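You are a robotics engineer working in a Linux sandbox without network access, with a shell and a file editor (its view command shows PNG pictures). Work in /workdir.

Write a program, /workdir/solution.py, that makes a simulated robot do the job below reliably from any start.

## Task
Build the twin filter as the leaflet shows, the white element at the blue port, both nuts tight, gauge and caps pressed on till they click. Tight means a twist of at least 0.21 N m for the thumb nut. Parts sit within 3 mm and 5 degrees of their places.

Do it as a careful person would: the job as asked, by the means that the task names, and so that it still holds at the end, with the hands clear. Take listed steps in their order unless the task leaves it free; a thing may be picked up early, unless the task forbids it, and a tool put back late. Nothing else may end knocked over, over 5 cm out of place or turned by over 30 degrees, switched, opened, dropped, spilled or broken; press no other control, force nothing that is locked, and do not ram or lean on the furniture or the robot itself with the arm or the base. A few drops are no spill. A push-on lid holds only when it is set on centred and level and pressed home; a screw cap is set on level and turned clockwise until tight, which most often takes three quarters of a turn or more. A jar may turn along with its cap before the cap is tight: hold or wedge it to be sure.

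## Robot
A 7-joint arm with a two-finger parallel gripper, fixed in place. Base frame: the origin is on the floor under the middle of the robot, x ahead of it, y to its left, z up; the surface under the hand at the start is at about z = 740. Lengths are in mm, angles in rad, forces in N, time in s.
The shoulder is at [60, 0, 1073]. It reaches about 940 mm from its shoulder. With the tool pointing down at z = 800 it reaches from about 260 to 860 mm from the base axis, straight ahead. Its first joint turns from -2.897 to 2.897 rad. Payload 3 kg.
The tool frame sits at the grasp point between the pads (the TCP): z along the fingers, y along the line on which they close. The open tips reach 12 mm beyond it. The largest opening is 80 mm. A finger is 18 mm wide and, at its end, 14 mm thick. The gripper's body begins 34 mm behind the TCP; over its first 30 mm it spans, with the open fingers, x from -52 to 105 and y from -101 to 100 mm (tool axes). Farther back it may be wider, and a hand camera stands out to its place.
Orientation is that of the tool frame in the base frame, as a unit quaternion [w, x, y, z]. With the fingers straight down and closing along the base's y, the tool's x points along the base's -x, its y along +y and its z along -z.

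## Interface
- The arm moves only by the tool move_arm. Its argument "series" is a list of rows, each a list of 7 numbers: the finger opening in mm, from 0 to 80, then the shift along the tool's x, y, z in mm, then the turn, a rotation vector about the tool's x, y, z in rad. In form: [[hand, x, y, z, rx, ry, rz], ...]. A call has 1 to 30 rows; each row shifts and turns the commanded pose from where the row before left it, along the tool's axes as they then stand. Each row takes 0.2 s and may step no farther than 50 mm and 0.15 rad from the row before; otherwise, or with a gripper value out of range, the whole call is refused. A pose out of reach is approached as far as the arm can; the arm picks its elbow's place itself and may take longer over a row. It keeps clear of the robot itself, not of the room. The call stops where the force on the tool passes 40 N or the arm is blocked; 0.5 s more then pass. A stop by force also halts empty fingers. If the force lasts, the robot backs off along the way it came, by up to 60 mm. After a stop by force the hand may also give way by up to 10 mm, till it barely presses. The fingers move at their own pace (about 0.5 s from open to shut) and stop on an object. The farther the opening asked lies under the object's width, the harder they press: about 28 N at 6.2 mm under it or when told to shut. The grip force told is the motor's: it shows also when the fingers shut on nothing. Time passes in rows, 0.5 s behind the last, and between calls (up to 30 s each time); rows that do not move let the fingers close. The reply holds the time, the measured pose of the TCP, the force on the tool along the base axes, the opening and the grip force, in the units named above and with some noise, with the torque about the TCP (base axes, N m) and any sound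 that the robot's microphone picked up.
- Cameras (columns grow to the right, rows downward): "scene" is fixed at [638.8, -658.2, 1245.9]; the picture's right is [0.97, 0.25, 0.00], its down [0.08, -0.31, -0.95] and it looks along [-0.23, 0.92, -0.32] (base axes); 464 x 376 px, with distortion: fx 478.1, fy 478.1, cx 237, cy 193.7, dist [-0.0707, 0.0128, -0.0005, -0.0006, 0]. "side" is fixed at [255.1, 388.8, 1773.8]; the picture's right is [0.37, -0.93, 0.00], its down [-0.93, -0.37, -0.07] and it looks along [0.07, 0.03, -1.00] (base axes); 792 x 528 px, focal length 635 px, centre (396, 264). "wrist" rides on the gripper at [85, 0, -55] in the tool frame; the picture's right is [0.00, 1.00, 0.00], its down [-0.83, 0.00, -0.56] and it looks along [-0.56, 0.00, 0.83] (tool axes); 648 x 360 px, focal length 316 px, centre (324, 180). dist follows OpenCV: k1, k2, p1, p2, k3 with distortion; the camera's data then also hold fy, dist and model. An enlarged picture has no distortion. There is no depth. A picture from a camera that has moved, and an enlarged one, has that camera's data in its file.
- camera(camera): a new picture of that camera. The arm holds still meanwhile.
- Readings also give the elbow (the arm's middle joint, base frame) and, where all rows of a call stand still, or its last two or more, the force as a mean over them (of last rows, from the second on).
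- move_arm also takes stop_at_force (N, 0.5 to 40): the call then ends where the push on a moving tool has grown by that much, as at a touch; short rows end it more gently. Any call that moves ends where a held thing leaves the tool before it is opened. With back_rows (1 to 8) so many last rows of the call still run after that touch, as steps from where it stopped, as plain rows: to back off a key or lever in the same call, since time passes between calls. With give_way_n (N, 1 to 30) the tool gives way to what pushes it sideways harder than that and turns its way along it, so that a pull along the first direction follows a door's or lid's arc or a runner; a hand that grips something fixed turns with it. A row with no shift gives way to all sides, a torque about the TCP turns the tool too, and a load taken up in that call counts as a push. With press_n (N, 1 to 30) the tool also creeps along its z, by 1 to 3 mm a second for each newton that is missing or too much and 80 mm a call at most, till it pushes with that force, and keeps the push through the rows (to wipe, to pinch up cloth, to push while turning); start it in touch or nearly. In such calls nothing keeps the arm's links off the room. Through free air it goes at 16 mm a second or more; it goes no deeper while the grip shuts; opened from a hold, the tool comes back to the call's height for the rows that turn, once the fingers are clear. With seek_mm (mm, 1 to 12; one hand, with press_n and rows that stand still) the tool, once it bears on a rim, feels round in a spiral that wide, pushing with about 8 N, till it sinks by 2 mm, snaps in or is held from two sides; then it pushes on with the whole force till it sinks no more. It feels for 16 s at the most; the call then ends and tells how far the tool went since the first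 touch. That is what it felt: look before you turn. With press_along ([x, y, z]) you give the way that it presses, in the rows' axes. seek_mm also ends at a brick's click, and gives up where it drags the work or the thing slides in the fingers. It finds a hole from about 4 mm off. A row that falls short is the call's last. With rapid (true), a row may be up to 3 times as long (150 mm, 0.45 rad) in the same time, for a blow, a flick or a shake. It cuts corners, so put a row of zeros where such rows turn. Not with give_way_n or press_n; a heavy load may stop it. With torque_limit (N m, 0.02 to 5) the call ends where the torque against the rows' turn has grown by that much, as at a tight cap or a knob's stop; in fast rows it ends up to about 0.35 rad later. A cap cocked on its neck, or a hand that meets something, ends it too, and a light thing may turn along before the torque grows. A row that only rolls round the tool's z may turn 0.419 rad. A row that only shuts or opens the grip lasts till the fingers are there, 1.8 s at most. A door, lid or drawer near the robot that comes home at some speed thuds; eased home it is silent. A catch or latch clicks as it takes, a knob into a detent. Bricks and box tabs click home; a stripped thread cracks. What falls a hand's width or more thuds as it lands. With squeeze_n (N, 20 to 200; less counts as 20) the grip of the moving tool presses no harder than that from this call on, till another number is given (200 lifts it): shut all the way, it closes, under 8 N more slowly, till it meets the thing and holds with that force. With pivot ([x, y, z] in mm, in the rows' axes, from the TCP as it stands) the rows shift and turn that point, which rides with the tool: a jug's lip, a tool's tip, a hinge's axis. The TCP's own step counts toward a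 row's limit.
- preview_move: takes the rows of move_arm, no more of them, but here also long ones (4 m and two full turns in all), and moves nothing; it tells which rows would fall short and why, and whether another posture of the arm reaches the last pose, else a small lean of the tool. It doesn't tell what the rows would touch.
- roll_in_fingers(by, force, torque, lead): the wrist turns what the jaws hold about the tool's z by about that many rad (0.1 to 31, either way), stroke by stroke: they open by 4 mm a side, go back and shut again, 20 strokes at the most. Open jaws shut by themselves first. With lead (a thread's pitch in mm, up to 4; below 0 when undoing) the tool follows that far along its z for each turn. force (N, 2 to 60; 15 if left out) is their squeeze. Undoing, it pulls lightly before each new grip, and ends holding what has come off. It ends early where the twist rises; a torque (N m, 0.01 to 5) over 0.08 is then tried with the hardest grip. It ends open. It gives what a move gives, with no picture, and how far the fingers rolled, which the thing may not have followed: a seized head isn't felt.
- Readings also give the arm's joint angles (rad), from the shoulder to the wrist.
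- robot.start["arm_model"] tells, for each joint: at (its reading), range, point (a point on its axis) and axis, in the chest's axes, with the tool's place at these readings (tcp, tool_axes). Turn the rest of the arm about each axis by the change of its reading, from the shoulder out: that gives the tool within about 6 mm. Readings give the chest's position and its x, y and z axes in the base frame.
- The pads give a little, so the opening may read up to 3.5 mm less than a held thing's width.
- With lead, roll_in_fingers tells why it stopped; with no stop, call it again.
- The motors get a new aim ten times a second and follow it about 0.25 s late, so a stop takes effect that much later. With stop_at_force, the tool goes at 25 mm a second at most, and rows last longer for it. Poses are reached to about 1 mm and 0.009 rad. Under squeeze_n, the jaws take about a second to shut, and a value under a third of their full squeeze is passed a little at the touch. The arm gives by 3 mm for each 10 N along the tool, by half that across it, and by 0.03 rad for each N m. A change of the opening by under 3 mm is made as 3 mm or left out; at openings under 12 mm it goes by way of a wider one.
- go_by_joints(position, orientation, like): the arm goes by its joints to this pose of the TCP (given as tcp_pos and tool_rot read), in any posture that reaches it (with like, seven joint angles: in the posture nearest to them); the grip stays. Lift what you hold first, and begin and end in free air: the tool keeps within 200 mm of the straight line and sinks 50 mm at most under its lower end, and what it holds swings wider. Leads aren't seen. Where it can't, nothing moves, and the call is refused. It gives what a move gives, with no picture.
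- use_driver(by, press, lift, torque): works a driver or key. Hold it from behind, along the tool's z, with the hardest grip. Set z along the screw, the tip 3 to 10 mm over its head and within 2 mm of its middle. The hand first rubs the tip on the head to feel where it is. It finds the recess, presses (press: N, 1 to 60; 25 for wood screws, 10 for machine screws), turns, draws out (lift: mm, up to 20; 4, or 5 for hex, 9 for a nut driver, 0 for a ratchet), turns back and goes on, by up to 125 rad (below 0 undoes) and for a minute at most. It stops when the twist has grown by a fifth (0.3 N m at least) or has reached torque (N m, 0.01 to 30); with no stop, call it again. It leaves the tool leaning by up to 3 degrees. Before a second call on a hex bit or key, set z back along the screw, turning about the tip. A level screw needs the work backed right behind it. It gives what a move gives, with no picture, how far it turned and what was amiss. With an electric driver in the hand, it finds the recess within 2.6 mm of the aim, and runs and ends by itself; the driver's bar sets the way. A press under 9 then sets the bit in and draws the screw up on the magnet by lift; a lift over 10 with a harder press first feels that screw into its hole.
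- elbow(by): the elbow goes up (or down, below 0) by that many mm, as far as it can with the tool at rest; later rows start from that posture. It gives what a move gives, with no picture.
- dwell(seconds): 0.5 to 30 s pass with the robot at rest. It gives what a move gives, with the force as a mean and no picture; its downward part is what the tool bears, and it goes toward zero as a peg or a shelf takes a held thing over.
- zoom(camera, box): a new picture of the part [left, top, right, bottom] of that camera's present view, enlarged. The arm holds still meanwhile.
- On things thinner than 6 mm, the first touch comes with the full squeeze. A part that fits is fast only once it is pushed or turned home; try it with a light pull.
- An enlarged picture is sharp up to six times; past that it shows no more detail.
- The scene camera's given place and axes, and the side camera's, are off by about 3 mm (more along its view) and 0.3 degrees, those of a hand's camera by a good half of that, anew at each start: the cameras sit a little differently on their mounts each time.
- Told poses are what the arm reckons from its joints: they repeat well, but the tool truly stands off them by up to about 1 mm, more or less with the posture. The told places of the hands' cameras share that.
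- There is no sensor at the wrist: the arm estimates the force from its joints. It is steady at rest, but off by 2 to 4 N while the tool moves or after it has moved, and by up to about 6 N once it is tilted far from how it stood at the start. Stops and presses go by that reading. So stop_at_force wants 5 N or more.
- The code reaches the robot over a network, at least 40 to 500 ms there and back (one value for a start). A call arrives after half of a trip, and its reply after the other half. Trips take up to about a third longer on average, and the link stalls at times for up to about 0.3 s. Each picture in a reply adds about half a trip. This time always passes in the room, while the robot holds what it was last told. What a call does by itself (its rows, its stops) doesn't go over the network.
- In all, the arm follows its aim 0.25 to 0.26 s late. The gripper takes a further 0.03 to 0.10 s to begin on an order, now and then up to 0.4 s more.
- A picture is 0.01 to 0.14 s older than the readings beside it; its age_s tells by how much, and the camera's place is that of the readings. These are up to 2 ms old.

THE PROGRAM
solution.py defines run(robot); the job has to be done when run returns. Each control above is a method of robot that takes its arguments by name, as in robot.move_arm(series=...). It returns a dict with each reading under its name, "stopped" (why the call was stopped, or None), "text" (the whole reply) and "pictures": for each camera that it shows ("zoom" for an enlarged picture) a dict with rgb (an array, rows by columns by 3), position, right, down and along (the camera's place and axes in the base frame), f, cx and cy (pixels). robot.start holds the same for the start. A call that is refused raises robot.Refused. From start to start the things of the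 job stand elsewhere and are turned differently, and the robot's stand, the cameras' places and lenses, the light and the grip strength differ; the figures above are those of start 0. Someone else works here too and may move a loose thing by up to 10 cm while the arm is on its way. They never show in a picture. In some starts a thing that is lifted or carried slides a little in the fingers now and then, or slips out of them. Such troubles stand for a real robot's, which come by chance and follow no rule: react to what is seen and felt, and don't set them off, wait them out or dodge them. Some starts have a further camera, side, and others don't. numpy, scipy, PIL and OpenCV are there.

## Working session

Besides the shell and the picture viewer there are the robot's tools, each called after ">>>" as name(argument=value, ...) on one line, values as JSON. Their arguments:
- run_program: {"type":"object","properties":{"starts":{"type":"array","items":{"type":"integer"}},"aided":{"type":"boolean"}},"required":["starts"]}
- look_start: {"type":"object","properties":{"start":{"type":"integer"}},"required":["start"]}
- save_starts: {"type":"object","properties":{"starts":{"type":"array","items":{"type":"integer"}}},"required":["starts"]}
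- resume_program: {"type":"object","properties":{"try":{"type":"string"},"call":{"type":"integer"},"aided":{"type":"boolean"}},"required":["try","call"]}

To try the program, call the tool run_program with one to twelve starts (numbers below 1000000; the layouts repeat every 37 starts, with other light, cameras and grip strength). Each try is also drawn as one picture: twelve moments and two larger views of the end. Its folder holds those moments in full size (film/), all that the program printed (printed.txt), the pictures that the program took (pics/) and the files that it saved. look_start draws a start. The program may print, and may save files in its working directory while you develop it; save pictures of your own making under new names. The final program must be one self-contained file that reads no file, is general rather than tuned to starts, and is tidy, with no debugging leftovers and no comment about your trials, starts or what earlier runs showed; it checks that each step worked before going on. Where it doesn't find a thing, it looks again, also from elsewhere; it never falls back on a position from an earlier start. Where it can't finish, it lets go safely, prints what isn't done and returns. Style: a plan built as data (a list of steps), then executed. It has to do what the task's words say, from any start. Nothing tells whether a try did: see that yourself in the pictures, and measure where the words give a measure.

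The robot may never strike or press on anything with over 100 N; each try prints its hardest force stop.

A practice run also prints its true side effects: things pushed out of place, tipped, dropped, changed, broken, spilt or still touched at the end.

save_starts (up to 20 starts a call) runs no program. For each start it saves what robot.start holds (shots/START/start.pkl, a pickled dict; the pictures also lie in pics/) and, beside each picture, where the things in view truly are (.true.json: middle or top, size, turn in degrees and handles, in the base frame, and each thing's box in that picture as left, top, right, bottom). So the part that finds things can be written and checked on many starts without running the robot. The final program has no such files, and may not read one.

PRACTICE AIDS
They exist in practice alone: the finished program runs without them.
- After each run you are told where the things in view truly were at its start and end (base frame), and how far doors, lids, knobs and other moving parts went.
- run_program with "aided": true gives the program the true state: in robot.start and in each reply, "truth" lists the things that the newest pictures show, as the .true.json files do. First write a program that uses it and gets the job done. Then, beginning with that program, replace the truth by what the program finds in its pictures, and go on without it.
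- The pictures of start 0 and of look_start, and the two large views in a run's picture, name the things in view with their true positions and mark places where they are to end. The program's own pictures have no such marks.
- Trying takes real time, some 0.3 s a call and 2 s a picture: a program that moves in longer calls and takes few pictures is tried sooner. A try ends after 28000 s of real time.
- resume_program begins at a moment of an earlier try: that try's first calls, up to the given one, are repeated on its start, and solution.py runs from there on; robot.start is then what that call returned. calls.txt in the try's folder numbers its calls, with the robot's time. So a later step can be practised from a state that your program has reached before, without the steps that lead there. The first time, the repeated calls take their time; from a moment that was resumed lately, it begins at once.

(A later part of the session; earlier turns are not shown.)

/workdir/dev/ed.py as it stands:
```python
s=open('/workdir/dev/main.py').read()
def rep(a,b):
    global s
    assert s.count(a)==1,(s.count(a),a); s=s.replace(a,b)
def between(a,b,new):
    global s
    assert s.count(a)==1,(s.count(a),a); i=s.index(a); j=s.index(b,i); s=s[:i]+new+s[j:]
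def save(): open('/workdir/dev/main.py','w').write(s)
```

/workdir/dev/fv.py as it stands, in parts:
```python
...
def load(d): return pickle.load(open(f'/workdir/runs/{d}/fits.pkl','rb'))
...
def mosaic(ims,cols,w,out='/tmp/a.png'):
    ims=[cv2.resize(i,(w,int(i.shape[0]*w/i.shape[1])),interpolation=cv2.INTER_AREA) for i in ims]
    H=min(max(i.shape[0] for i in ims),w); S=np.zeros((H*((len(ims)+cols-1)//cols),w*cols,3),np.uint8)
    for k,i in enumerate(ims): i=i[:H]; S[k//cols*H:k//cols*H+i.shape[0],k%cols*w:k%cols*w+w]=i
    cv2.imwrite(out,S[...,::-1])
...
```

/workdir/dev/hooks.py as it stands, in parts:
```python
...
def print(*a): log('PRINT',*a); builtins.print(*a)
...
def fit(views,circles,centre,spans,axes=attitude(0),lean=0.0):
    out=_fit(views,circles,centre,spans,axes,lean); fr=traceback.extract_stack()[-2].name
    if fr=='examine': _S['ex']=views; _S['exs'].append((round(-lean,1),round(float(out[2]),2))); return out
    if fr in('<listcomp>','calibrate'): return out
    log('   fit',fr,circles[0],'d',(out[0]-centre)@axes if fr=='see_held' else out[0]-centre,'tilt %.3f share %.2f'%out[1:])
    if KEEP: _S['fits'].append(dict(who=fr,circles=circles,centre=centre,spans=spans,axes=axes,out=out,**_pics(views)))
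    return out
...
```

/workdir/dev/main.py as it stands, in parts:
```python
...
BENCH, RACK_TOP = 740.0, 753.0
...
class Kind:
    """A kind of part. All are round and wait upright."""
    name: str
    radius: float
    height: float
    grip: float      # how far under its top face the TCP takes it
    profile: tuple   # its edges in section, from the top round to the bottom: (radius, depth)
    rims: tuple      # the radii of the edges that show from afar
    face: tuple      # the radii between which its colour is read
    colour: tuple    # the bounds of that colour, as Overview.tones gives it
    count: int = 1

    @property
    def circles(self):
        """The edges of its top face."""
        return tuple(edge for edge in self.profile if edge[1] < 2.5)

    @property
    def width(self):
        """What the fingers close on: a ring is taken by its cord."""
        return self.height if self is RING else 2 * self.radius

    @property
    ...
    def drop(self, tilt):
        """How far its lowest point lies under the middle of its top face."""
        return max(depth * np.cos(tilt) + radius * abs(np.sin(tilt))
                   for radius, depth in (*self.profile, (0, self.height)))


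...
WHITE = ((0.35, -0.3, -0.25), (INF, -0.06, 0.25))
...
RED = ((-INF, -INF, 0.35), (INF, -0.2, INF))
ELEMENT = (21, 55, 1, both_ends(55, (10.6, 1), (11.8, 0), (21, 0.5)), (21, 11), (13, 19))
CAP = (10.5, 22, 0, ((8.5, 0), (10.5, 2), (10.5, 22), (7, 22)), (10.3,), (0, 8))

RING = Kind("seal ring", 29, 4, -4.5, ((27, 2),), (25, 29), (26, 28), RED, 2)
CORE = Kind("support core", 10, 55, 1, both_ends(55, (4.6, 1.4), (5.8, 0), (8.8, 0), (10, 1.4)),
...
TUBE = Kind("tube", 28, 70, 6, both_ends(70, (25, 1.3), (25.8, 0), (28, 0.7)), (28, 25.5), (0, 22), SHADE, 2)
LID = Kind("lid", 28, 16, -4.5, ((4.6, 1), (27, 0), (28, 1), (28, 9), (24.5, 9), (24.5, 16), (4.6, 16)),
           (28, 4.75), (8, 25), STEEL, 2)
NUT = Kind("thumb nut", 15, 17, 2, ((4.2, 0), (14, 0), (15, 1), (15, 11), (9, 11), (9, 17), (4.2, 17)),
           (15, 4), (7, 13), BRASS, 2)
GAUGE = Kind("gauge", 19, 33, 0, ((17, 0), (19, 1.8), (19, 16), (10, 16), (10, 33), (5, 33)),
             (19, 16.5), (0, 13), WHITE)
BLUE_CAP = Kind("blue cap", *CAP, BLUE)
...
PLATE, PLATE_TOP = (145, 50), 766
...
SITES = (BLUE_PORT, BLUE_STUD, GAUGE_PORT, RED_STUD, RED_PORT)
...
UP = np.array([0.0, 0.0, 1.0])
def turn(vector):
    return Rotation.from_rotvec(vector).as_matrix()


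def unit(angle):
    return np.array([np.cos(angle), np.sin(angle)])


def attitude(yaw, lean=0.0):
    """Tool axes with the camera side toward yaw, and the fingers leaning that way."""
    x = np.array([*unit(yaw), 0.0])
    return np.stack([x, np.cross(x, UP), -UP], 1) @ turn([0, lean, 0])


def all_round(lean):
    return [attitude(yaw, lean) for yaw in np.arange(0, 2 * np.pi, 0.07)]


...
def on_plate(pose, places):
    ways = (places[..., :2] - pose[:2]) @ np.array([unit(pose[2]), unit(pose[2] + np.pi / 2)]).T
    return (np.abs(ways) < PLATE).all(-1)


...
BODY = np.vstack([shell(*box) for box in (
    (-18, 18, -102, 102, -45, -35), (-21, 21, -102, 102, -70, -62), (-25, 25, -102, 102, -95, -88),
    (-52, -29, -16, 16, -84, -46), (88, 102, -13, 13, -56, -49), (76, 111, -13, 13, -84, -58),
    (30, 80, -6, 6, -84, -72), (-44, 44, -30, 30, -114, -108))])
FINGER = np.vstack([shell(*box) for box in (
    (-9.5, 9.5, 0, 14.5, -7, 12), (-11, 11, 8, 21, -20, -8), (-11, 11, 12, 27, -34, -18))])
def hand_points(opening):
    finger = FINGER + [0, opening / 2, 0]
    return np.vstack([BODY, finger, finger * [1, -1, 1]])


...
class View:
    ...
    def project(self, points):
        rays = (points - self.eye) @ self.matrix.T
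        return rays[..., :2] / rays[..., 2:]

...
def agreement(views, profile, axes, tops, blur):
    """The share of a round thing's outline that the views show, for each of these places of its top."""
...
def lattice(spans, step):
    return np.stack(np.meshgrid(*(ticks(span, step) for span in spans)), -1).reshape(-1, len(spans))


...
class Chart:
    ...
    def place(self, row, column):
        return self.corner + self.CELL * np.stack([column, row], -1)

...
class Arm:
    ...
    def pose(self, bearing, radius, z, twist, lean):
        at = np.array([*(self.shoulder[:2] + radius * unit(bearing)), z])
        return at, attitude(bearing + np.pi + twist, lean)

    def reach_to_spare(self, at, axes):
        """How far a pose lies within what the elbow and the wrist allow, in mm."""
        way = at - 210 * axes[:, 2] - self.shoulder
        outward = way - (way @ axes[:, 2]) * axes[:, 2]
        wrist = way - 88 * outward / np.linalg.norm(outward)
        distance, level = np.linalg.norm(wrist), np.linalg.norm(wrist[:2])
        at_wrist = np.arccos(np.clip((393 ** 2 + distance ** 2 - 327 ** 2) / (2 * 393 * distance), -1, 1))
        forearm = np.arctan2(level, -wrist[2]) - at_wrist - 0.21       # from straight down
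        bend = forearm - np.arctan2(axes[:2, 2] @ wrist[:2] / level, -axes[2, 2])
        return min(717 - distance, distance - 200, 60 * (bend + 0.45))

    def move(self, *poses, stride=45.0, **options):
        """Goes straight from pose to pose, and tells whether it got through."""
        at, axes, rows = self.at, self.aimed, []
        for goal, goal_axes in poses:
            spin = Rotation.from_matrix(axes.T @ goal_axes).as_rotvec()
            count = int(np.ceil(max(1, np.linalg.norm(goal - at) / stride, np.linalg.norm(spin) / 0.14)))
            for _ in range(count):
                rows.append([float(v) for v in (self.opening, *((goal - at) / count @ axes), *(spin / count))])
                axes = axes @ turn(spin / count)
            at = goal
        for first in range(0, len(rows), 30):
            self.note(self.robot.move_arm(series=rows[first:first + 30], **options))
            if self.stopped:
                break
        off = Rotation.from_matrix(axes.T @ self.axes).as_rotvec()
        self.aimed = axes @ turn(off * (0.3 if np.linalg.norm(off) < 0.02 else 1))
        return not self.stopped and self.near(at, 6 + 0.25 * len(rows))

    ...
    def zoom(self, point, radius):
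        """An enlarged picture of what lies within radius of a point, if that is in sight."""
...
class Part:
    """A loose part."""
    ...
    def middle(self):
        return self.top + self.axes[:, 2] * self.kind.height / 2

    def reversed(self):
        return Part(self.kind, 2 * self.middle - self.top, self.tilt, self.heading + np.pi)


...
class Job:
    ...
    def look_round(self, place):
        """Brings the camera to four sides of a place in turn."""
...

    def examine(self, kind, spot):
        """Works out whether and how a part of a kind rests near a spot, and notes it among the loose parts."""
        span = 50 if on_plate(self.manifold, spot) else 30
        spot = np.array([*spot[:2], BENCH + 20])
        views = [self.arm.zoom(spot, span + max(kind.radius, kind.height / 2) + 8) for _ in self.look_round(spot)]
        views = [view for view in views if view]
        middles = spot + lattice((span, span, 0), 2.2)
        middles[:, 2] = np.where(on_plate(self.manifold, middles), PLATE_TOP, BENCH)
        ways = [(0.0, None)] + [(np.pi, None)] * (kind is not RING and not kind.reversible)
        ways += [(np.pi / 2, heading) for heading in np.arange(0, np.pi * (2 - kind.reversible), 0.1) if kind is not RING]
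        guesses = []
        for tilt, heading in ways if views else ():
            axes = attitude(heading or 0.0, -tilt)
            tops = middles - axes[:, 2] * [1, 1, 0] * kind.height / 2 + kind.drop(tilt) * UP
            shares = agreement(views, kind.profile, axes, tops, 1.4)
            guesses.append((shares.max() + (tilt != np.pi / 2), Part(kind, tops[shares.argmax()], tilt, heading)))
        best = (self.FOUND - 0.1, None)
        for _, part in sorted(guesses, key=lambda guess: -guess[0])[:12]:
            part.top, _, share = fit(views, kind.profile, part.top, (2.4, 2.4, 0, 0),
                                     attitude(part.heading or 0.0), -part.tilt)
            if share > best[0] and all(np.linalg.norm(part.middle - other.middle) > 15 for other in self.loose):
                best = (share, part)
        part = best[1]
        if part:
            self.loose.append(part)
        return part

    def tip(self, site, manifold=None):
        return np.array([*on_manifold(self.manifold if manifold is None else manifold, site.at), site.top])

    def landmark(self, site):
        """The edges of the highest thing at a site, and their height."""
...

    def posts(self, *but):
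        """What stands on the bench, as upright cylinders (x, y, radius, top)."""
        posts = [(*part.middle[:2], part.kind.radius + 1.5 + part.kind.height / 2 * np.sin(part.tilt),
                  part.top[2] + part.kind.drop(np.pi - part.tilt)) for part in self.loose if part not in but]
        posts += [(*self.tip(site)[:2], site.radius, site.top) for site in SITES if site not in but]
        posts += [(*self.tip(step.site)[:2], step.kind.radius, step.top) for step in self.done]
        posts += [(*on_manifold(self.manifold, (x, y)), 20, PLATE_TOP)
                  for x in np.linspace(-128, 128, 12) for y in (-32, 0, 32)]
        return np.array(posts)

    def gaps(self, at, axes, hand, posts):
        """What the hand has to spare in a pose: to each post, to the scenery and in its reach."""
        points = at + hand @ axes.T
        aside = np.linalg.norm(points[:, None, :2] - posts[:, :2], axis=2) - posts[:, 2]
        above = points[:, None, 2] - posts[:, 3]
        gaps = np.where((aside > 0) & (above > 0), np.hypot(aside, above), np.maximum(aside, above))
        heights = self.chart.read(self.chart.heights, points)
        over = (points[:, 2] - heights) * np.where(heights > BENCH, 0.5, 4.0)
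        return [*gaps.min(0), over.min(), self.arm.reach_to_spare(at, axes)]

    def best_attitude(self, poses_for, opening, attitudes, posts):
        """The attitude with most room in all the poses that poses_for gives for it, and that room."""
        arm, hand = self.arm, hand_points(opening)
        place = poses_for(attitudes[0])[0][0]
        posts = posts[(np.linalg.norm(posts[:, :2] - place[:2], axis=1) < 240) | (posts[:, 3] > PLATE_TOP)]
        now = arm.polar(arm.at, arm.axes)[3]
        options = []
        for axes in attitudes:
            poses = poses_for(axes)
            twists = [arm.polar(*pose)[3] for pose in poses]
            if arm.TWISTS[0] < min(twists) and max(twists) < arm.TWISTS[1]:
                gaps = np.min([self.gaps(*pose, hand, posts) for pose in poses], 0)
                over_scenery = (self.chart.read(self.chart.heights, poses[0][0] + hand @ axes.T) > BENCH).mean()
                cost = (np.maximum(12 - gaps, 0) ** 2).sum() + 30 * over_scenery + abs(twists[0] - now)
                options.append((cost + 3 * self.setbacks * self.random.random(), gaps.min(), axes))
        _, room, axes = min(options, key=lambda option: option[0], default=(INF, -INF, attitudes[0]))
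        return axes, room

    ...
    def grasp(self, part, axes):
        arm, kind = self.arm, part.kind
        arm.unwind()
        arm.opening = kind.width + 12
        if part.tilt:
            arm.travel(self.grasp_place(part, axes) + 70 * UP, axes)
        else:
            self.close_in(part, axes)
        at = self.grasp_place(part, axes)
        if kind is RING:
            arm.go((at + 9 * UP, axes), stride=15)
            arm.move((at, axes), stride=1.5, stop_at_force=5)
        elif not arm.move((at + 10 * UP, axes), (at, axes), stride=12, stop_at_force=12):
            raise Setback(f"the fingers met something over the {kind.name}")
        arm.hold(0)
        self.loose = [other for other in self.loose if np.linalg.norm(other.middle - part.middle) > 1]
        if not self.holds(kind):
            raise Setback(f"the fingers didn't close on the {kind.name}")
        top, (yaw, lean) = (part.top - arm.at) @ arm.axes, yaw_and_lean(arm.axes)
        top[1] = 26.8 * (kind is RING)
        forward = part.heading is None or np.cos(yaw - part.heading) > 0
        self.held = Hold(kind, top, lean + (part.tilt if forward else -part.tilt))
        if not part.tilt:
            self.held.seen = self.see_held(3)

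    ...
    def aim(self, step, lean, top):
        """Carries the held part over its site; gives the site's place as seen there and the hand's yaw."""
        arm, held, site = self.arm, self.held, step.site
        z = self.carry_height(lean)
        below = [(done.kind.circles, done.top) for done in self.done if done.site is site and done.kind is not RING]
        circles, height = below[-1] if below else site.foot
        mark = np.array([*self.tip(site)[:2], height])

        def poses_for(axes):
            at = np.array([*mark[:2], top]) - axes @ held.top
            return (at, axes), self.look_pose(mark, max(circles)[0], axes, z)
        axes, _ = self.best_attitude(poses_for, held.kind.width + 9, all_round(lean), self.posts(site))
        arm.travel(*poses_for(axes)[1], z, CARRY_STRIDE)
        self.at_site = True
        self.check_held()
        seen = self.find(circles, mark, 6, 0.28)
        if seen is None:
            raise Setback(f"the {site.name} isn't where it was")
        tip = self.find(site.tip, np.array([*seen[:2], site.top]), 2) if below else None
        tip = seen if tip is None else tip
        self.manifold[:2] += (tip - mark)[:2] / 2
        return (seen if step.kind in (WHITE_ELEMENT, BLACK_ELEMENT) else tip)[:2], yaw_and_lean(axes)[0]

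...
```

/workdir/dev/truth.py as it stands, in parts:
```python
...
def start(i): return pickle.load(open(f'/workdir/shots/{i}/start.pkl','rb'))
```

View /tmp/a.png

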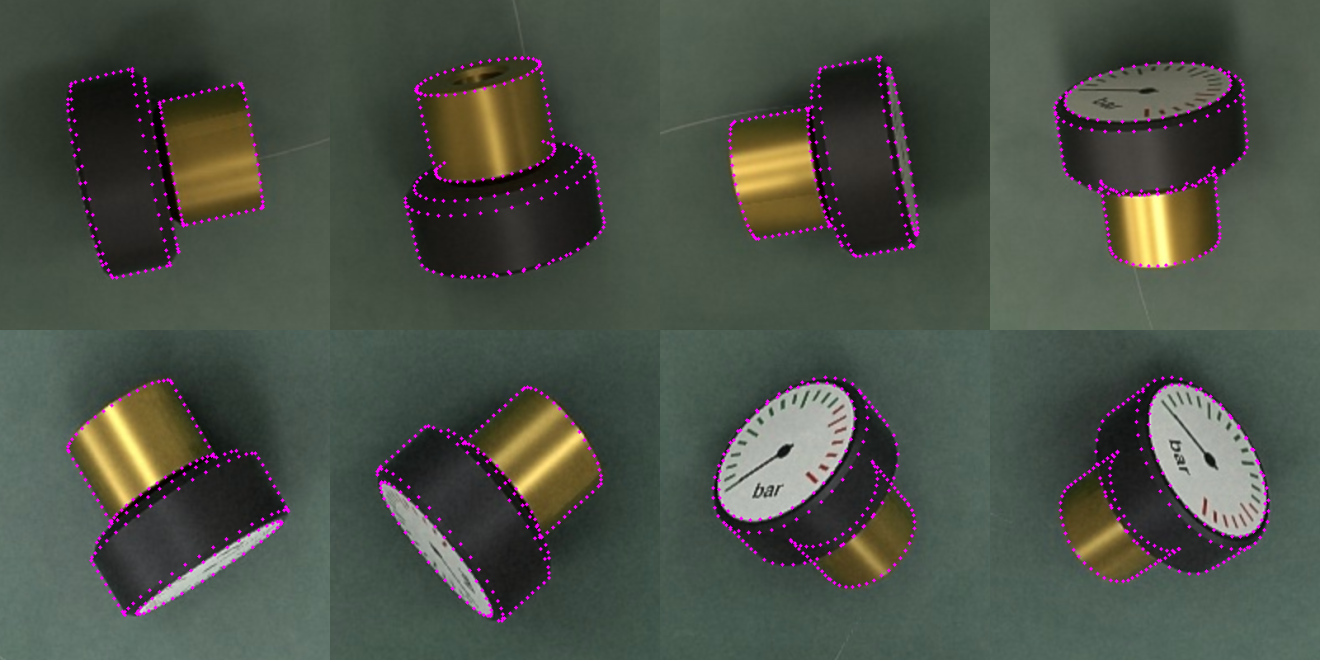

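```bash
cd /workdir/dev; awk '$1>150 && $1<200' ../runs/017_start1/log.txt | cut -c1-200; ls ../runs/017_start1 ../runs/017_start1/film; grep -n -E "17[0-9]\.[0-9]" ../runs/017_start1/calls.txt | cut -c1-200 | head; python3 - <<'E'
import json,glob
for t in json.load(open(glob.glob('/workdir/shots/1/pics/*scene*.true.json')[0])):
    print({k:v for k,v in t.items() if k in('name','centre','size','yaw')})
E
```

```text
 151.2    #85 move  [681.6 152.6 793.9] F [-0.6, -2.2, 0.3] gap 29.1  
 152.6   att r/twist/lean [617.89   2.77  -0.45] room 1.0
 152.6   att r/twist/lean [618.17   2.7   -0.3 ] room 3.3
 152.6   att r/twist/lean [758.03   1.07  -0.45] room 1.0
 152.6   att r/twist/lean [758.16  -0.4   -0.3 ] room 3.3
 163.0    fit find (4.2, 0) d [0. 2. 0.] tilt 0.000 share 0.59
 164.7    fit find (4.2, 0) d [0.8 1.  0. ] tilt 0.000 share 0.59
 166.5    #92 move {'stop_at_force': 12} [553.  374.1 755. ] F [0.1, -1.5, -1.2] gap 42.0  
 167.7    #93 move  [552.9 374.  754.8] F [0.0, -2.2, -1.0] gap 28.9  
 167.7    fit see_held (4.2, 0) d [0.  0.2 0.2] tilt -0.009 share 0.44
 167.7   grasped [ 0.36  0.   -2.41] lean -0.30 top z 757.0 truth d [0.07 0.8 ] z [740.0, 757.0] tilt 0
 167.7   att r/twist/lean [500.    -0.24   1.15] room 12.0
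 178.5    #97 move  [535.6 156.7 776.8] F [0.9, -3.8, 1.2] gap 28.7 stopped in row 6: the force on the tool passed its 
 178.5 PRINT thumb nut the arm didn't get through (stopped in row 6: the force on the tool passed its limit at 40 N (the readings are from after the stop); the commanded pose is now the measured one)
 178.5   att r/twist/lean [500.     0.25  -0.3 ] room 10.0
 186.5    #99 move {'stop_at_force': 12} [534.  157.7 768.6] F [-0.3, -1.2, -0.9] gap 28.7  
 188.2    #100 move {'stop_at_force': 6} [534.4 157.9 756.9] F [-1.4, -1.3, -1.1] gap 28.7  
 189.4    #101 move  [534.4 157.9 756.9] F [-1.4, -1.3, -0.3] gap 38.8  
 192.0    #103 move  [535.1 157.4 895.4] F [0.1, -0.2, -2.7] gap 46.7  
 192.9   att r/twist/lean [718.24   0.28  -0.45] room 32.9
 198.3    fit find (10.6, 1) d [-1.4  0.   0. ] tilt 0.000 share 0.65
 199.9    fit find (10.6, 1) d [0.2 0.2 0. ] tilt 0.000 share 0.60
../runs/017_start1:
calls.txt
film
film.png
fits.pkl
log.txt
pics
printed.txt
solution.py

../runs/017_start1/film:
00_0s.png
01_20s.png
02_41s.png
03_79s.png
04_95s.png
05_119s.png
06_137s.png
07_163s.png
08_186s.png
09_222s.png
10_249s.png
11_279s.png
95:95 174.6 s move_arm
96:96 176.4 s move_arm
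97:97 178.5 s move_armTraceback (most recent call last):
  File "<stdin>", line 3, in <module>
AttributeError: 'str' object has no attribute 'items'
```

View /workdir/runs/017_start1/film.png

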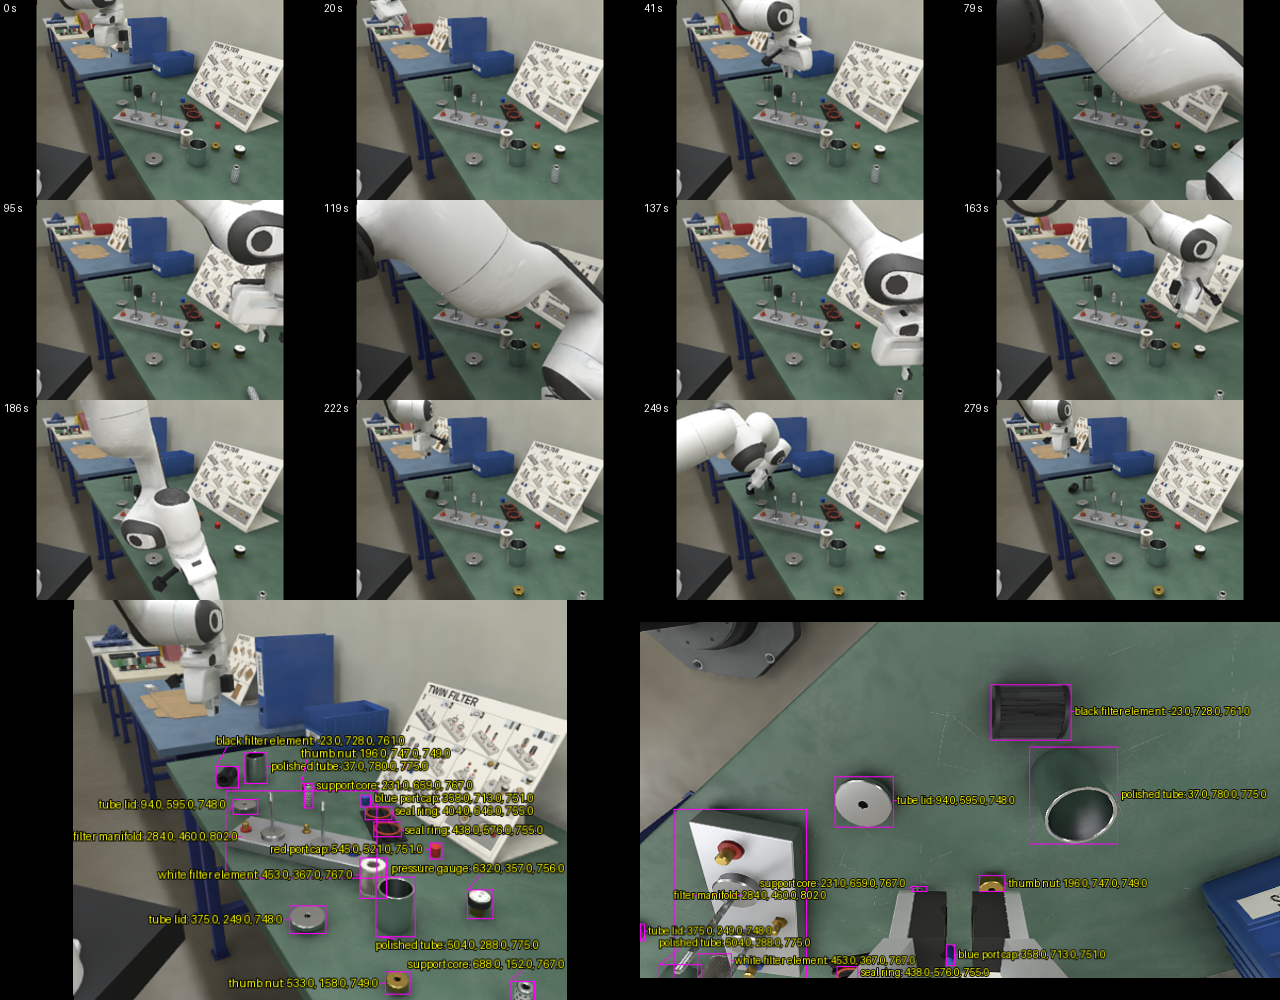

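```bash
cd /workdir/dev; python3 - <<'E'
import json,glob
J=json.load(open(glob.glob('/workdir/shots/1/pics/*scene*.true.json')[0]))
L=J if isinstance(J,list) else next(v for v in J.values() if isinstance(v,list))
for t in L: print(t.get('name'),t.get('centre') or t.get('top'),t.get('size'),t.get('yaw'))
import pickle
s=pickle.load(open('/workdir/shots/1/start.pkl','rb')); print(s['arm_model'])
E
```

```text
filter manifold [284.0, 460.0, 802.0] [290.0, 100.0, 123.0] 174.0
seal ring [404.0, 646.0, 755.0] [58.0, 58.0, 4.0] -64.0
support core [231.0, 659.0, 767.0] [20.0, 20.0, 55.0] 110.0
white filter element [453.0, 367.0, 767.0] [42.0, 42.0, 55.0] 122.0
polished tube [37.0, 780.0, 775.0] [56.0, 56.0, 70.0] -127.0
tube lid [94.0, 595.0, 748.0] [56.0, 56.0, 16.0] -169.0
seal ring [438.0, 576.0, 755.0] [58.0, 58.0, 4.0] -64.0
support core [623.0, 234.0, 767.0] [20.0, 20.0, 55.0] 161.0
black filter element [123.0, 716.0, 767.0] [42.0, 42.0, 55.0] -100.0
polished tube [504.0, 288.0, 775.0] [56.0, 56.0, 70.0] -65.0
tube lid [375.0, 249.0, 748.0] [56.0, 56.0, 16.0] 118.0
thumb nut [196.0, 747.0, 749.0] [30.0, 30.0, 17.0] 116.0
blue port cap [358.0, 713.0, 751.0] [21.0, 21.0, 22.0] 47.0
thumb nut [553.0, 376.0, 749.0] [30.0, 30.0, 17.0] 113.0
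red port cap [545.0, 521.0, 751.0] [21.0, 21.0, 22.0] 98.0
pressure gauge [632.0, 357.0, 756.0] [38.0, 38.0, 33.0] 162.0
{'at': [1.36171, -0.08273, 0.05882, 2.30645, 0.00593, 0.91752, 1.41738], 'range': [[-2.86234, 2.86234], [-1.72788, 1.72788], [-2.86234, 2.86234], [0.10472, 3.03687], [-2.86234, 2.86234], [-0.57596, 3.12414], [-3.64774, 2.07694]], 'point': [[60.0, 0.0, 0.0], [60.0, 0.0, 0.0], [54.6, -25.5, 314.9], [66.9, 55.8, 321.7], [120.9, 406.7, 153.9], [120.9, 406.7, 153.9], [134.4, 493.7, 47.0]], 'axis': [[0.0, 0.0, 1.0], [-0.9782, 0.2075, 0.0], [-0.0171, -0.0808, 0.9966], [-0.9887, 0.1498, -0.0049], [0.1219, 0.7849, -0.6076], [-0.9882, 0.1533, -0.0002], [0.0002, 0.0002, -1.0]], 'slides': [False, False, False, False, False, False, False], 'tcp': [134.4, 493.8, -53.0], 'tool_axes': [[-1.0, 0.0005, -0.0002], [0.0005, 1.0, 0.0002], [0.0002, 0.0002, -1.0]]}
```

```bash
cd /workdir/dev; python3 - <<'E'
from ed import *
rep("""    count: int = 1

    @property
    def circles""","""    count: int = 1
    rests: tuple = (np.pi / 2,)      # its tilts when it has fallen on its side

    @property
    def circles""")
rep("""GAUGE = Kind("gauge", 19, 33, 0, ((17, 0), (19, 1.8), (19, 16), (10, 16), (10, 33), (5, 33)),
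             (19, 16.5), (0, 13), WHITE)""","""GAUGE = Kind("gauge", 19, 33, 0, ((17, 0), (19, 1.6), (19, 13), (12, 17), (12, 33), (5, 33)),
             (19, 16.5), (0, 13), WHITE, 1, (np.pi / 2, 1.23))""")
rep("""RING = Kind("seal ring", 29, 4, -4.5, ((27, 2),), (25, 29), (26, 28), RED, 2)""","""RING = Kind("seal ring", 29, 4, -4.5, ((27, 2),), (25, 29), (26, 28), RED, 2, ())""")
rep("""FINGER = np.vstack([""","""NECK = np.array([[*(54 * unit(angle)), z] for angle in np.arange(0, 6.2, 0.39) for z in range(-130, -300, -20)])
KNUCKLE = np.array([turn([0, 0, yaw]) @ turn([0, tilt, 0]) @ [0, 0, -70]
                    for yaw in np.arange(0, 6.2, 0.52) for tilt in (0.2, 0.6, 1.0, 1.4)])
FINGER = np.vstack([""")
rep("return np.vstack([BODY, finger, finger * [1, -1, 1]])","return np.vstack([NECK, BODY, finger, finger * [1, -1, 1]])")
between("    def reach_to_spare","    def move(",'''    def wrist(self, at, axes):
        """Where the wrist joint is in a pose."""
        behind = at - 210 * axes[:, 2]
        outward = np.cross(axes[:, 2], np.cross(behind - self.shoulder, axes[:, 2]))
        side = np.sign(outward[:2] @ (at - self.shoulder)[:2])
        return behind - 88 * side * outward / np.linalg.norm(outward)

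    def reach_to_spare(self, at, axes):
        """How far a pose lies within what the elbow and the wrist allow, in mm."""
        wrist = self.wrist(at, axes) - self.shoulder
        distance, level = np.linalg.norm(wrist), np.linalg.norm(wrist[:2])
        at_wrist = np.arccos(np.clip((393 ** 2 + distance ** 2 - 327 ** 2) / (2 * 393 * distance), -1, 1))
        forearm = np.arctan2(level, -wrist[2]) - at_wrist - 0.21       # from straight down
        bend = forearm - np.arctan2(axes[:2, 2] @ wrist[:2] / level, -axes[2, 2])
        return min(717 - distance, distance - 200, 60 * (bend + 0.45), 60 * (3.0 - bend))

''')
rep("""        points = at + hand @ axes.T
        aside""","""        points = np.vstack([at + hand @ axes.T, self.arm.wrist(at, axes) + KNUCKLE])
        aside""")
rep("""        posts = posts[(np.linalg.norm(posts[:, :2] - place[:2], axis=1) < 240) | (posts[:, 3] > PLATE_TOP)]
""","""        posts = posts[np.linalg.norm(posts[:, :2] - place[:2], axis=1) < np.where(posts[:, 3] > PLATE_TOP, 380, 200)]
""")
between("    def examine(","    def tip(",'''    def examine(self, kind, spot):
        """Works out whether and how a part of a kind rests near a spot, and notes it among the loose parts."""
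        spot = np.array([*spot[:2], BENCH + 20])
        views = [self.arm.zoom(spot, 58 + max(kind.radius, kind.height / 2)) for _ in self.look_round(spot)]
        part = self.make_out(kind, spot, [view for view in views if view])
        if part:
            self.loose.append(part)
        return part

    def make_out(self, kind, spot, views):
        middles = spot + lattice((52, 52, 0), 2.2)
        for other in self.loose:
            middles = middles[np.linalg.norm((middles - other.middle)[:, :2], axis=1) > other.kind.radius + 5]
        middles[:, 2] = np.where(on_plate(self.manifold, middles), PLATE_TOP, BENCH)
        ways = [(0.0, None)] + [(np.pi, None)] * (kind is not RING and not kind.reversible)
        ways += [(tilt, heading) for tilt in kind.rests for heading in np.arange(0, np.pi * (2 - kind.reversible), 0.1)]
        guesses = []
        for tilt, heading in ways if views else ():
            axes = attitude(heading or 0.0, -tilt)
            tops = middles - axes[:, 2] * [1, 1, 0] * kind.height / 2 + kind.drop(tilt) * UP
            shares = agreement(views, kind.profile, axes, tops, 1.4)
            guesses.append((shares.max() + (heading is None), Part(kind, tops[shares.argmax()], tilt, heading)))
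        best = (0.22, None)
        for _, guess in sorted(guesses, key=lambda guess: -guess[0])[:8]:
            for part in guess.neighbours():
                part.top, _, share = fit(views, kind.profile, part.top, (2.4, 2.4, 0, 0), part.axes)
                if share > best[0]:
                    best = (share, part)
        return best[1]

''')
rep("""    def reversed(self):""","""    def neighbours(self):
        \"\"\"The part itself and, if it lies, the part turned a little either way.\"\"\"
        if self.heading is None:
            return [self]
        return [Part(self.kind, self.middle + turn([0, 0, angle]) @ (self.top - self.middle), self.tilt,
                     self.heading + angle) for angle in (0, -0.035, 0.035)]

    def reversed(self):""")
save()
E
cat > t2.py <<'E'
from fv import *
import types,time
K={k.name:k for k in M.KINDS}
_fit=M.fit; L=[]
def fit(v,p,top,sp,axes=M.attitude(0),lean=0.):
    o=_fit(v,p,top,sp,axes,lean); L.append((round(float(np.arccos(np.clip(-axes[2,2],-1,1))),1),o[2])); return o
M.fit=fit
for d in sys.argv[1:]:
    for i,f in enumerate(load(d)):
        if f['who']=='examine':
            job=types.SimpleNamespace(loose=[],manifold=f['manifold']); L.clear(); t0=time.time()
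            p=M.Job.make_out(job,K[f['kind']],np.array([*f['spot'][:2],760]),views(f))
            b={}
            for t,v in L: b[t]=round(max(b.get(t,0),float(v)),2)
            t=min(f['truth'],key=lambda t:np.linalg.norm(t['centre'][:2]-f['spot'][:2])) if f['truth'] else dict(centre=np.zeros(3),tilt=-1)
            print(d[-7:],i,f['kind'],b,p and ((p.middle-t['centre']).round(1),round(np.degrees(p.tilt))),t['tilt'],'%.1fs'%(time.time()-t0))
E
python3 t2.py 017_start{0,1,5,7}
```

```text
_start0 4 red cap {0.0: 0.22, 3.1: 0.2, 1.6: 0.33} (array([-0.5, -0.2,  0.3]), 90) 90 5.5s
_start0 5 red cap {3.1: 0.66, 0.0: 0.48, 1.6: 0.26} (array([-0.3, -0.4,  0. ]), 180) 180 5.4s
_start0 6 red cap {0.0: 0.21, 3.1: 0.18, 1.6: 0.54} (array([-0.6,  0.5,  0.7]), 90) 90 5.0s
_start0 7 red cap {0.0: 0.75, 3.1: 0.43, 1.6: 0.22} (array([-0.6, -0.4,  0. ]), 0) 0 4.9s
_start0 14 gauge {0.0: 0.12, 3.1: 0.09, 1.2: 0.44, 1.6: 0.18} (array([ 0.5, -0.2, -0.2]), 70) 71 11.7s
_start0 18 support core {0.0: 0.06, 1.6: 0.24} (array([ 0.3,  0.2, -0.4]), 90) 90 4.8s
_start1 4 support core {0.0: 0.09, 1.6: 0.34} (array([ 0.7, -1.2,  0.6]), 90) 90 4.6s
_start1 5 support core {0.0: 0.55, 1.6: 0.1} (array([ 0.4, -1.4,  0.5]), 0) 180 3.9s
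_start1 15 black element {0.0: 0.04, 1.6: 0.3} (array([ 1.3, -0.7, -0.6]), 90) 90 4.5s
_start1 16 black element {0.0: 0.6, 1.6: 0.1} (array([ 0.6, -0.4,  0.5]), 0) 0 4.3s
_start5 4 gauge {0.0: 0.12, 3.1: 0.11, 1.6: 0.34, 1.2: 0.15} (array([-0.6, -1.3, -1.2]), 90) 90 11.6s
_start5 8 blue cap {0.0: 0.65, 3.1: 0.38, 1.6: 0.22} (array([ 0.3, -0.5,  0. ]), 0) 0 5.0s
_start7 4 tube {0.0: 0.1, 1.6: 0.25} (array([-0.9,  0.4, -1.4]), 90) 90 4.5s
_start7 8 lid {0.0: 0.09, 3.1: 0.09, 1.6: 0.32} (array([-0.2,  0.7, -1.8]), 90) 90 7.5s
_start7 9 lid {3.1: 0.41, 0.0: 0.37, 1.6: 0.09} (array([-0.1,  0.7,  0. ]), 180) 180 7.7s
_start7 10 lid {0.0: 0.53, 3.1: 0.27, 1.6: 0.07} (array([-0.7,  0.3,  0. ]), 0) 0 7.2s
```

```bash
cd /workdir/dev; python3 - <<'E'
from ed import *
rep("""part.top, _, share = fit(views, kind.profile, part.top, (2.4, 2.4, 0, 0), part.axes)""","""part.top, _, share = fit(views, kind.profile, part.top, (2.4, 2.4, 0.8, 0),
                                         attitude(part.heading or 0.0), -part.tilt)""")
save()
E
sed -i 's/L.append((round(float(np.arccos(np.clip(-axes\[2,2\],-1,1))),1),o\[2\]))/L.append((round(-lean,1),o[2]))/' t2.py; python3 t2.py 017_start{0,1,5,7}
python3 - <<'E'
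from fv import *
ims=[]
for d,i in ((7,8),(7,9),(7,10)):
    f=load(f'017_start{d}')[i]; c=np.array(f['truth'][-1]['centre'])
    for v in views(f):
        u=v.project(c).astype(int); R=int(v.picture['f']*36/np.linalg.norm(c-v.eye))
        im=cv2.copyMakeBorder(v.picture['rgb'],300,300,300,300,cv2.BORDER_CONSTANT)[u[1]+300-R:u[1]+300+R,u[0]+300-R:u[0]+300+R]
        ims.append(cv2.resize(im,(360,360),interpolation=cv2.INTER_CUBIC))
mosaic(ims,4,300)
E
```

```text
_start0 4 red cap {0.0: 0.23, 3.1: 0.21, 1.6: 0.57} (array([ 0.2, -0.6, -0.3]), 90) 90 4.0s
_start0 5 red cap {3.1: 0.68, 0.0: 0.58, 1.6: 0.26} (array([-0.1, -0.4, -0.4]), 180) 180 4.7s
_start0 6 red cap {0.0: 0.22, 3.1: 0.19, 1.6: 0.61} (array([-0.5,  0.1, -0.3]), 90) 90 5.3s
_start0 7 red cap {0.0: 0.75, 3.1: 0.53, 1.6: 0.26} (array([-0.6, -0.4,  0. ]), 0) 0 5.3s
_start0 14 gauge {0.0: 0.13, 3.1: 0.1, 1.2: 0.5, 1.6: 0.17} (array([ 0.6, -0.3,  0.4]), 70) 71 12.4s
_start0 18 support core {0.0: 0.06, 1.6: 0.33} (array([0.1, 1. , 1.2]), 90) 90 5.8s
_start1 4 support core {0.0: 0.09, 1.6: 0.36} (array([ 0.8, -1.4,  0.8]), 90) 90 5.5s
_start1 5 support core {0.0: 0.55, 1.6: 0.1} (array([ 0.4, -1.4,  0.5]), 0) 180 6.0s
_start1 15 black element {0.0: 0.04, 1.6: 0.38} (array([ 0.5, -0.6,  0. ]), 90) 90 5.1s
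_start1 16 black element {0.0: 0.61, 1.6: 0.1} (array([ 0.6, -0.4,  0.9]), 0) 0 6.1s
_start5 4 gauge {0.0: 0.12, 3.1: 0.12, 1.6: 0.51, 1.2: 0.18} (array([-0.3, -0.8,  0. ]), 90) 90 17.9s
_start5 8 blue cap {0.0: 0.66, 3.1: 0.45, 1.6: 0.22} (array([ 0.3, -0.5,  0.2]), 0) 0 6.0s
_start7 4 tube {0.0: 0.1, 1.6: 0.27} (array([-0.7,  0.3, -0.2]), 90) 90 5.8s
_start7 8 lid {0.0: 0.09, 3.1: 0.09, 1.6: 0.31} (array([-0.6,  0.9, -0.6]), 90) 90 7.2s
_start7 9 lid {3.1: 0.47, 0.0: 0.39, 1.6: 0.09} (array([-0.1,  0.5, -1.6]), 180) 180 7.3s
_start7 10 lid {0.0: 0.53, 3.1: 0.27, 1.6: 0.07} (array([-0.7,  0.3,  0. ]), 0) 0 10.0s
```

View /tmp/a.png

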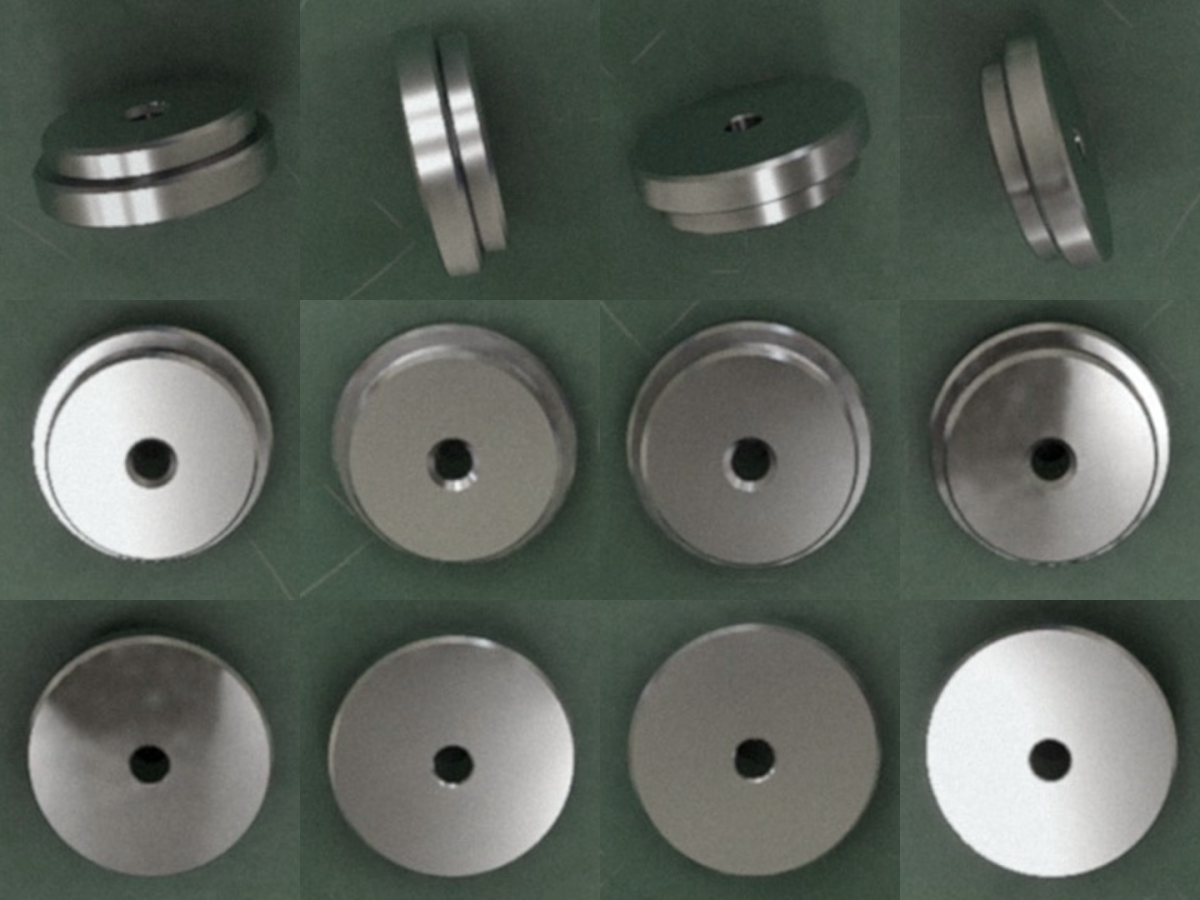

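```bash
cd /workdir/dev; cat > pf.py <<'E'
from fv import *
import types
K={k.name:k for k in M.KINDS}
def tune(items,name,prof,p,iters=2500):
    D=[];poses=[]
    for d,i in items:
        f=load(d)[i]; vs=views(f)
        q=M.Job.make_out(types.SimpleNamespace(loose=[],manifold=f['manifold']),K[name],np.array([*f['spot'][:2],760]),vs)
        D.append(vs); poses.append(np.array([*q.top,q.heading or 0,q.tilt]))
    def sc(p,k,q): return M.agreement(D[k],prof(p),M.attitude(q[3],-q[4]),q[None,:3],0.3)[0]
    rng=np.random.default_rng(0); p=np.array(p,float); n=len(D); cur=[sc(p,k,poses[k]) for k in range(n)]; print(np.round(cur,2),poses)
    for it in range(iters):
        if it%2:
            k=rng.integers(n); lying=1<poses[k][4]<2 or 0.3<poses[k][4]<1.1; q=poses[k]+rng.normal(size=5)*[.2,.2,.2*lying,.01*lying,.01*lying]; s=sc(p,k,q)
            if s>cur[k]: poses[k]=q; cur[k]=s
        else:
            m=p.copy(); m[rng.integers(len(p))]+=rng.normal()*.4
            if np.abs(m-P0).max()>2.5: continue
            s=[sc(m,k,poses[k]) for k in range(n)]
            if sum(s)>sum(cur): p,cur=m,s
    print(np.array(prof(p)).round(1).tolist(),np.round(cur,2))
if __name__=='__main__':
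    P0=np.array([4.6,27,1,9,24.5,14.5,23,5.8,4.4,15])
    tune([('017_start7',i) for i in (8,9,10)],'lid',lambda p:((p[0],0),(p[1],0),(28,p[2]),(28,p[3]),(p[4],p[3]),(p[4],p[5]),(p[6],16),(p[7],16),(p[8],p[9])),P0)
    P0=np.array([8.5,2,21,9.7,7.5,6.8,21])
    tune([('017_start0',i) for i in (4,5,6,7)],'red cap',lambda p:((p[0],0),(10.5,p[1]),(10.5,p[2]),(p[3],22),(p[4],22),(p[5],p[6])),P0)
E
python3 pf.py
python3 - <<'E'
from fv import *
ims=[]
for d,i in ((0,4),(0,5),(0,7)):
    f=load(f'017_start{d}')[i]; c=np.array(f['truth'][-1]['centre'])
    for v in views(f)[:2]:
        u=v.project(c).astype(int); R=int(v.picture['f']*18/np.linalg.norm(c-v.eye))
        im=cv2.copyMakeBorder(v.picture['rgb'],300,300,300,300,cv2.BORDER_CONSTANT)[u[1]+300-R:u[1]+300+R,u[0]+300-R:u[0]+300+R]
        ims.append(cv2.resize(im,(360,360),interpolation=cv2.INTER_CUBIC))
mosaic(ims,6,200)
E
```

```text
[0.31 0.46 0.5 ] [array([629.22, 361.42, 766.4 ,   5.54,   1.57]), array([625.93, 380.46, 738.4 ,   0.  ,   3.14]), array([611.33, 386.26, 756.  ,   0.  ,   0.  ])]
[[4.3, 0.0], [27.2, 0.0], [28.0, 1.1], [28.0, 8.3], [24.4, 8.3], [24.4, 15.0], [23.1, 16.0], [6.3, 16.0], [4.4, 15.2]] [0.37 0.47 0.54]
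[0.39 0.43 0.44 0.74] [array([669.71, 298.35, 750.7 ,   5.46,   1.57]), array([685.93, 277.64, 739.6 ,   0.  ,   3.14]), array([678.66, 267.83, 750.7 ,   2.37,   1.57]), array([688.42, 260.6 , 762.  ,   0.  ,   0.  ])]
[[8.5, 0.0], [10.5, 2.0], [10.5, 22.0], [10.5, 22.0], [8.2, 22.0], [7.1, 22.0]] [0.6  0.68 0.61 0.75]
```

View /tmp/a.png

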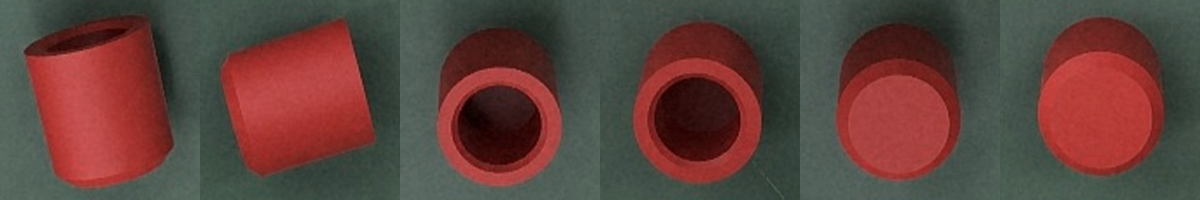

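```bash
cd /workdir/dev; python3 - <<'E'
from ed import *
rep("(2.4, 2.4, 0.8, 0),\n","(2.4, 2.4, 0.8 * part.lies, 0),\n")
rep("""    def neighbours(self):
        \"\"\"The part itself and, if it lies, the part turned a little either way.\"\"\"
        if self.heading is None:""","""    @property
    def lies(self):
        return self.tilt in self.kind.rests

    def neighbours(self):
        \"\"\"The part itself and, if it lies, the part turned a little either way.\"\"\"
        if not self.lies:""")
rep("(10.5, 22), (7, 22))","(10.5, 22), (8.2, 22), (7, 21.3))")
rep("""((4.6, 1), (27, 0), (28, 1), (28, 9), (24.5, 9), (24.5, 16), (4.6, 16)),
""","""
           ((4.5, 0.5), (27, 0), (28, 1), (28, 8.3), (24.4, 8.3), (24.4, 15), (23.1, 16), (6, 16), (4.5, 15)),
""")
rep("LID = Kind(\"lid\", 28, 16, -4.5, \n","LID = Kind(\"lid\", 28, 16, -4.5,\n")
between("    def posts(self","        posts += [(*self.tip(site)",'''    def others(self, part):
        """The loose parts other than this one."""
        return [other for other in self.loose if part is None or np.linalg.norm(other.middle - part.middle) > 1]

    def posts(self, but_part=None, but_site=None):
        """What stands on the bench, as upright cylinders (x, y, radius, top)."""
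        posts = [(*part.middle[:2], np.hypot(part.kind.radius, part.lies * part.kind.height / 2) + 1.5,
                  part.top[2] + part.kind.drop(np.pi - part.tilt)) for part in self.others(but_part)]
''')
rep("for site in SITES if site not in but]","for site in SITES if site is not but_site]")
rep("all_round(lean), self.posts(site))","all_round(lean), self.posts(None, site))")
rep("self.loose = [other for other in self.loose if np.linalg.norm(other.middle - part.middle) > 1]","self.loose = self.others(part)")
save()
E
python3 t2.py 017_start{0,7}; cat > /tmp/x.py <<'E'
import sys; sys.path.insert(0,'/workdir/dev')
import pf, numpy as np
pf.P0=P0=np.array([4.6,27,1,8.3,24.5,14.5,23,5.8,4.4,15])
pf.tune([('017_start7',i) for i in (8,9,10)],'lid',lambda p:((p[0],0),(p[1],0),(28,p[2]),(28,p[3]),(p[4],p[3]),(p[4],p[5]),(p[6],16),(p[7],16),(p[8],p[9])),P0)
E
python3 /tmp/x.py
```

```text
_start0 4 red cap {0.0: 0.22, 3.1: 0.17, 1.6: 0.49} (array([ 0.2, -0.6, -0.3]), 90) 90 5.9s
_start0 5 red cap {3.1: 0.67, 0.0: 0.48, 1.6: 0.26} (array([-0.1, -0.4,  0. ]), 180) 180 8.4s
_start0 6 red cap {0.0: 0.21, 3.1: 0.17, 1.6: 0.51} (array([-0.5,  0.1, -0.1]), 90) 90 10.3s
_start0 7 red cap {0.0: 0.75, 3.1: 0.43, 1.6: 0.25} (array([-0.6, -0.4,  0. ]), 0) 0 9.6s
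_start0 14 gauge {0.0: 0.12, 3.1: 0.09, 1.2: 0.5, 1.6: 0.17} (array([ 0.6, -0.3,  0.4]), 70) 71 13.1s
_start0 18 support core {0.0: 0.06, 1.6: 0.33} (array([0.1, 1. , 1.2]), 90) 90 6.2s
_start7 4 tube {0.0: 0.1, 1.6: 0.27} (array([-0.7,  0.3, -0.2]), 90) 90 5.7s
_start7 8 lid {0.0: 0.09, 3.1: 0.08, 1.6: 0.35} (array([-0.5,  0.7, -0.2]), 90) 90 9.7s
_start7 9 lid {3.1: 0.49, 0.0: 0.36, 1.6: 0.09} (array([-0.1,  0.5,  0. ]), 180) 180 12.5s
_start7 10 lid {0.0: 0.55, 3.1: 0.21, 1.6: 0.1} (array([-0.5,  0.3,  0. ]), 0) 0 13.2s
[0.33 0.49 0.5 ] [array([629.37, 361.28, 766.8 ,   5.54,   1.57]), array([625.93, 380.46, 740.  ,   0.  ,   3.14]), array([611.53, 386.26, 756.  ,   0.  ,   0.  ])]
[[4.3, 0.0], [27.2, 0.0], [28.0, 1.0], [28.0, 8.0], [24.4, 8.0], [24.4, 14.7], [23.1, 16.0], [5.9, 16.0], [4.2, 14.7]] [0.35 0.52 0.54]
```

```bash
cd /workdir/dev; python3 - <<'E'
from ed import *
rep("((4.5, 0.5), (27, 0), (28, 1), (28, 8.3), (24.4, 8.3), (24.4, 15), (23.1, 16), (6, 16), (4.5, 15))","((4.4, 0.3), (27.1, 0), (28, 1), (28, 8), (24.4, 8), (24.4, 14.7), (23.1, 16), (5.9, 16), (4.3, 14.7))")
save()
E
sed -i "s/if fr=='examine': _S\['ex'\]=views/if fr=='make_out': _S['ex']=views/" hooks.py; cat main.py hooks.py > ../solution.py; python3 -c "import sys; sys.path.insert(0,'/workdir'); import solution" ; rm -f log.txt
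```

```text
(no output)
```

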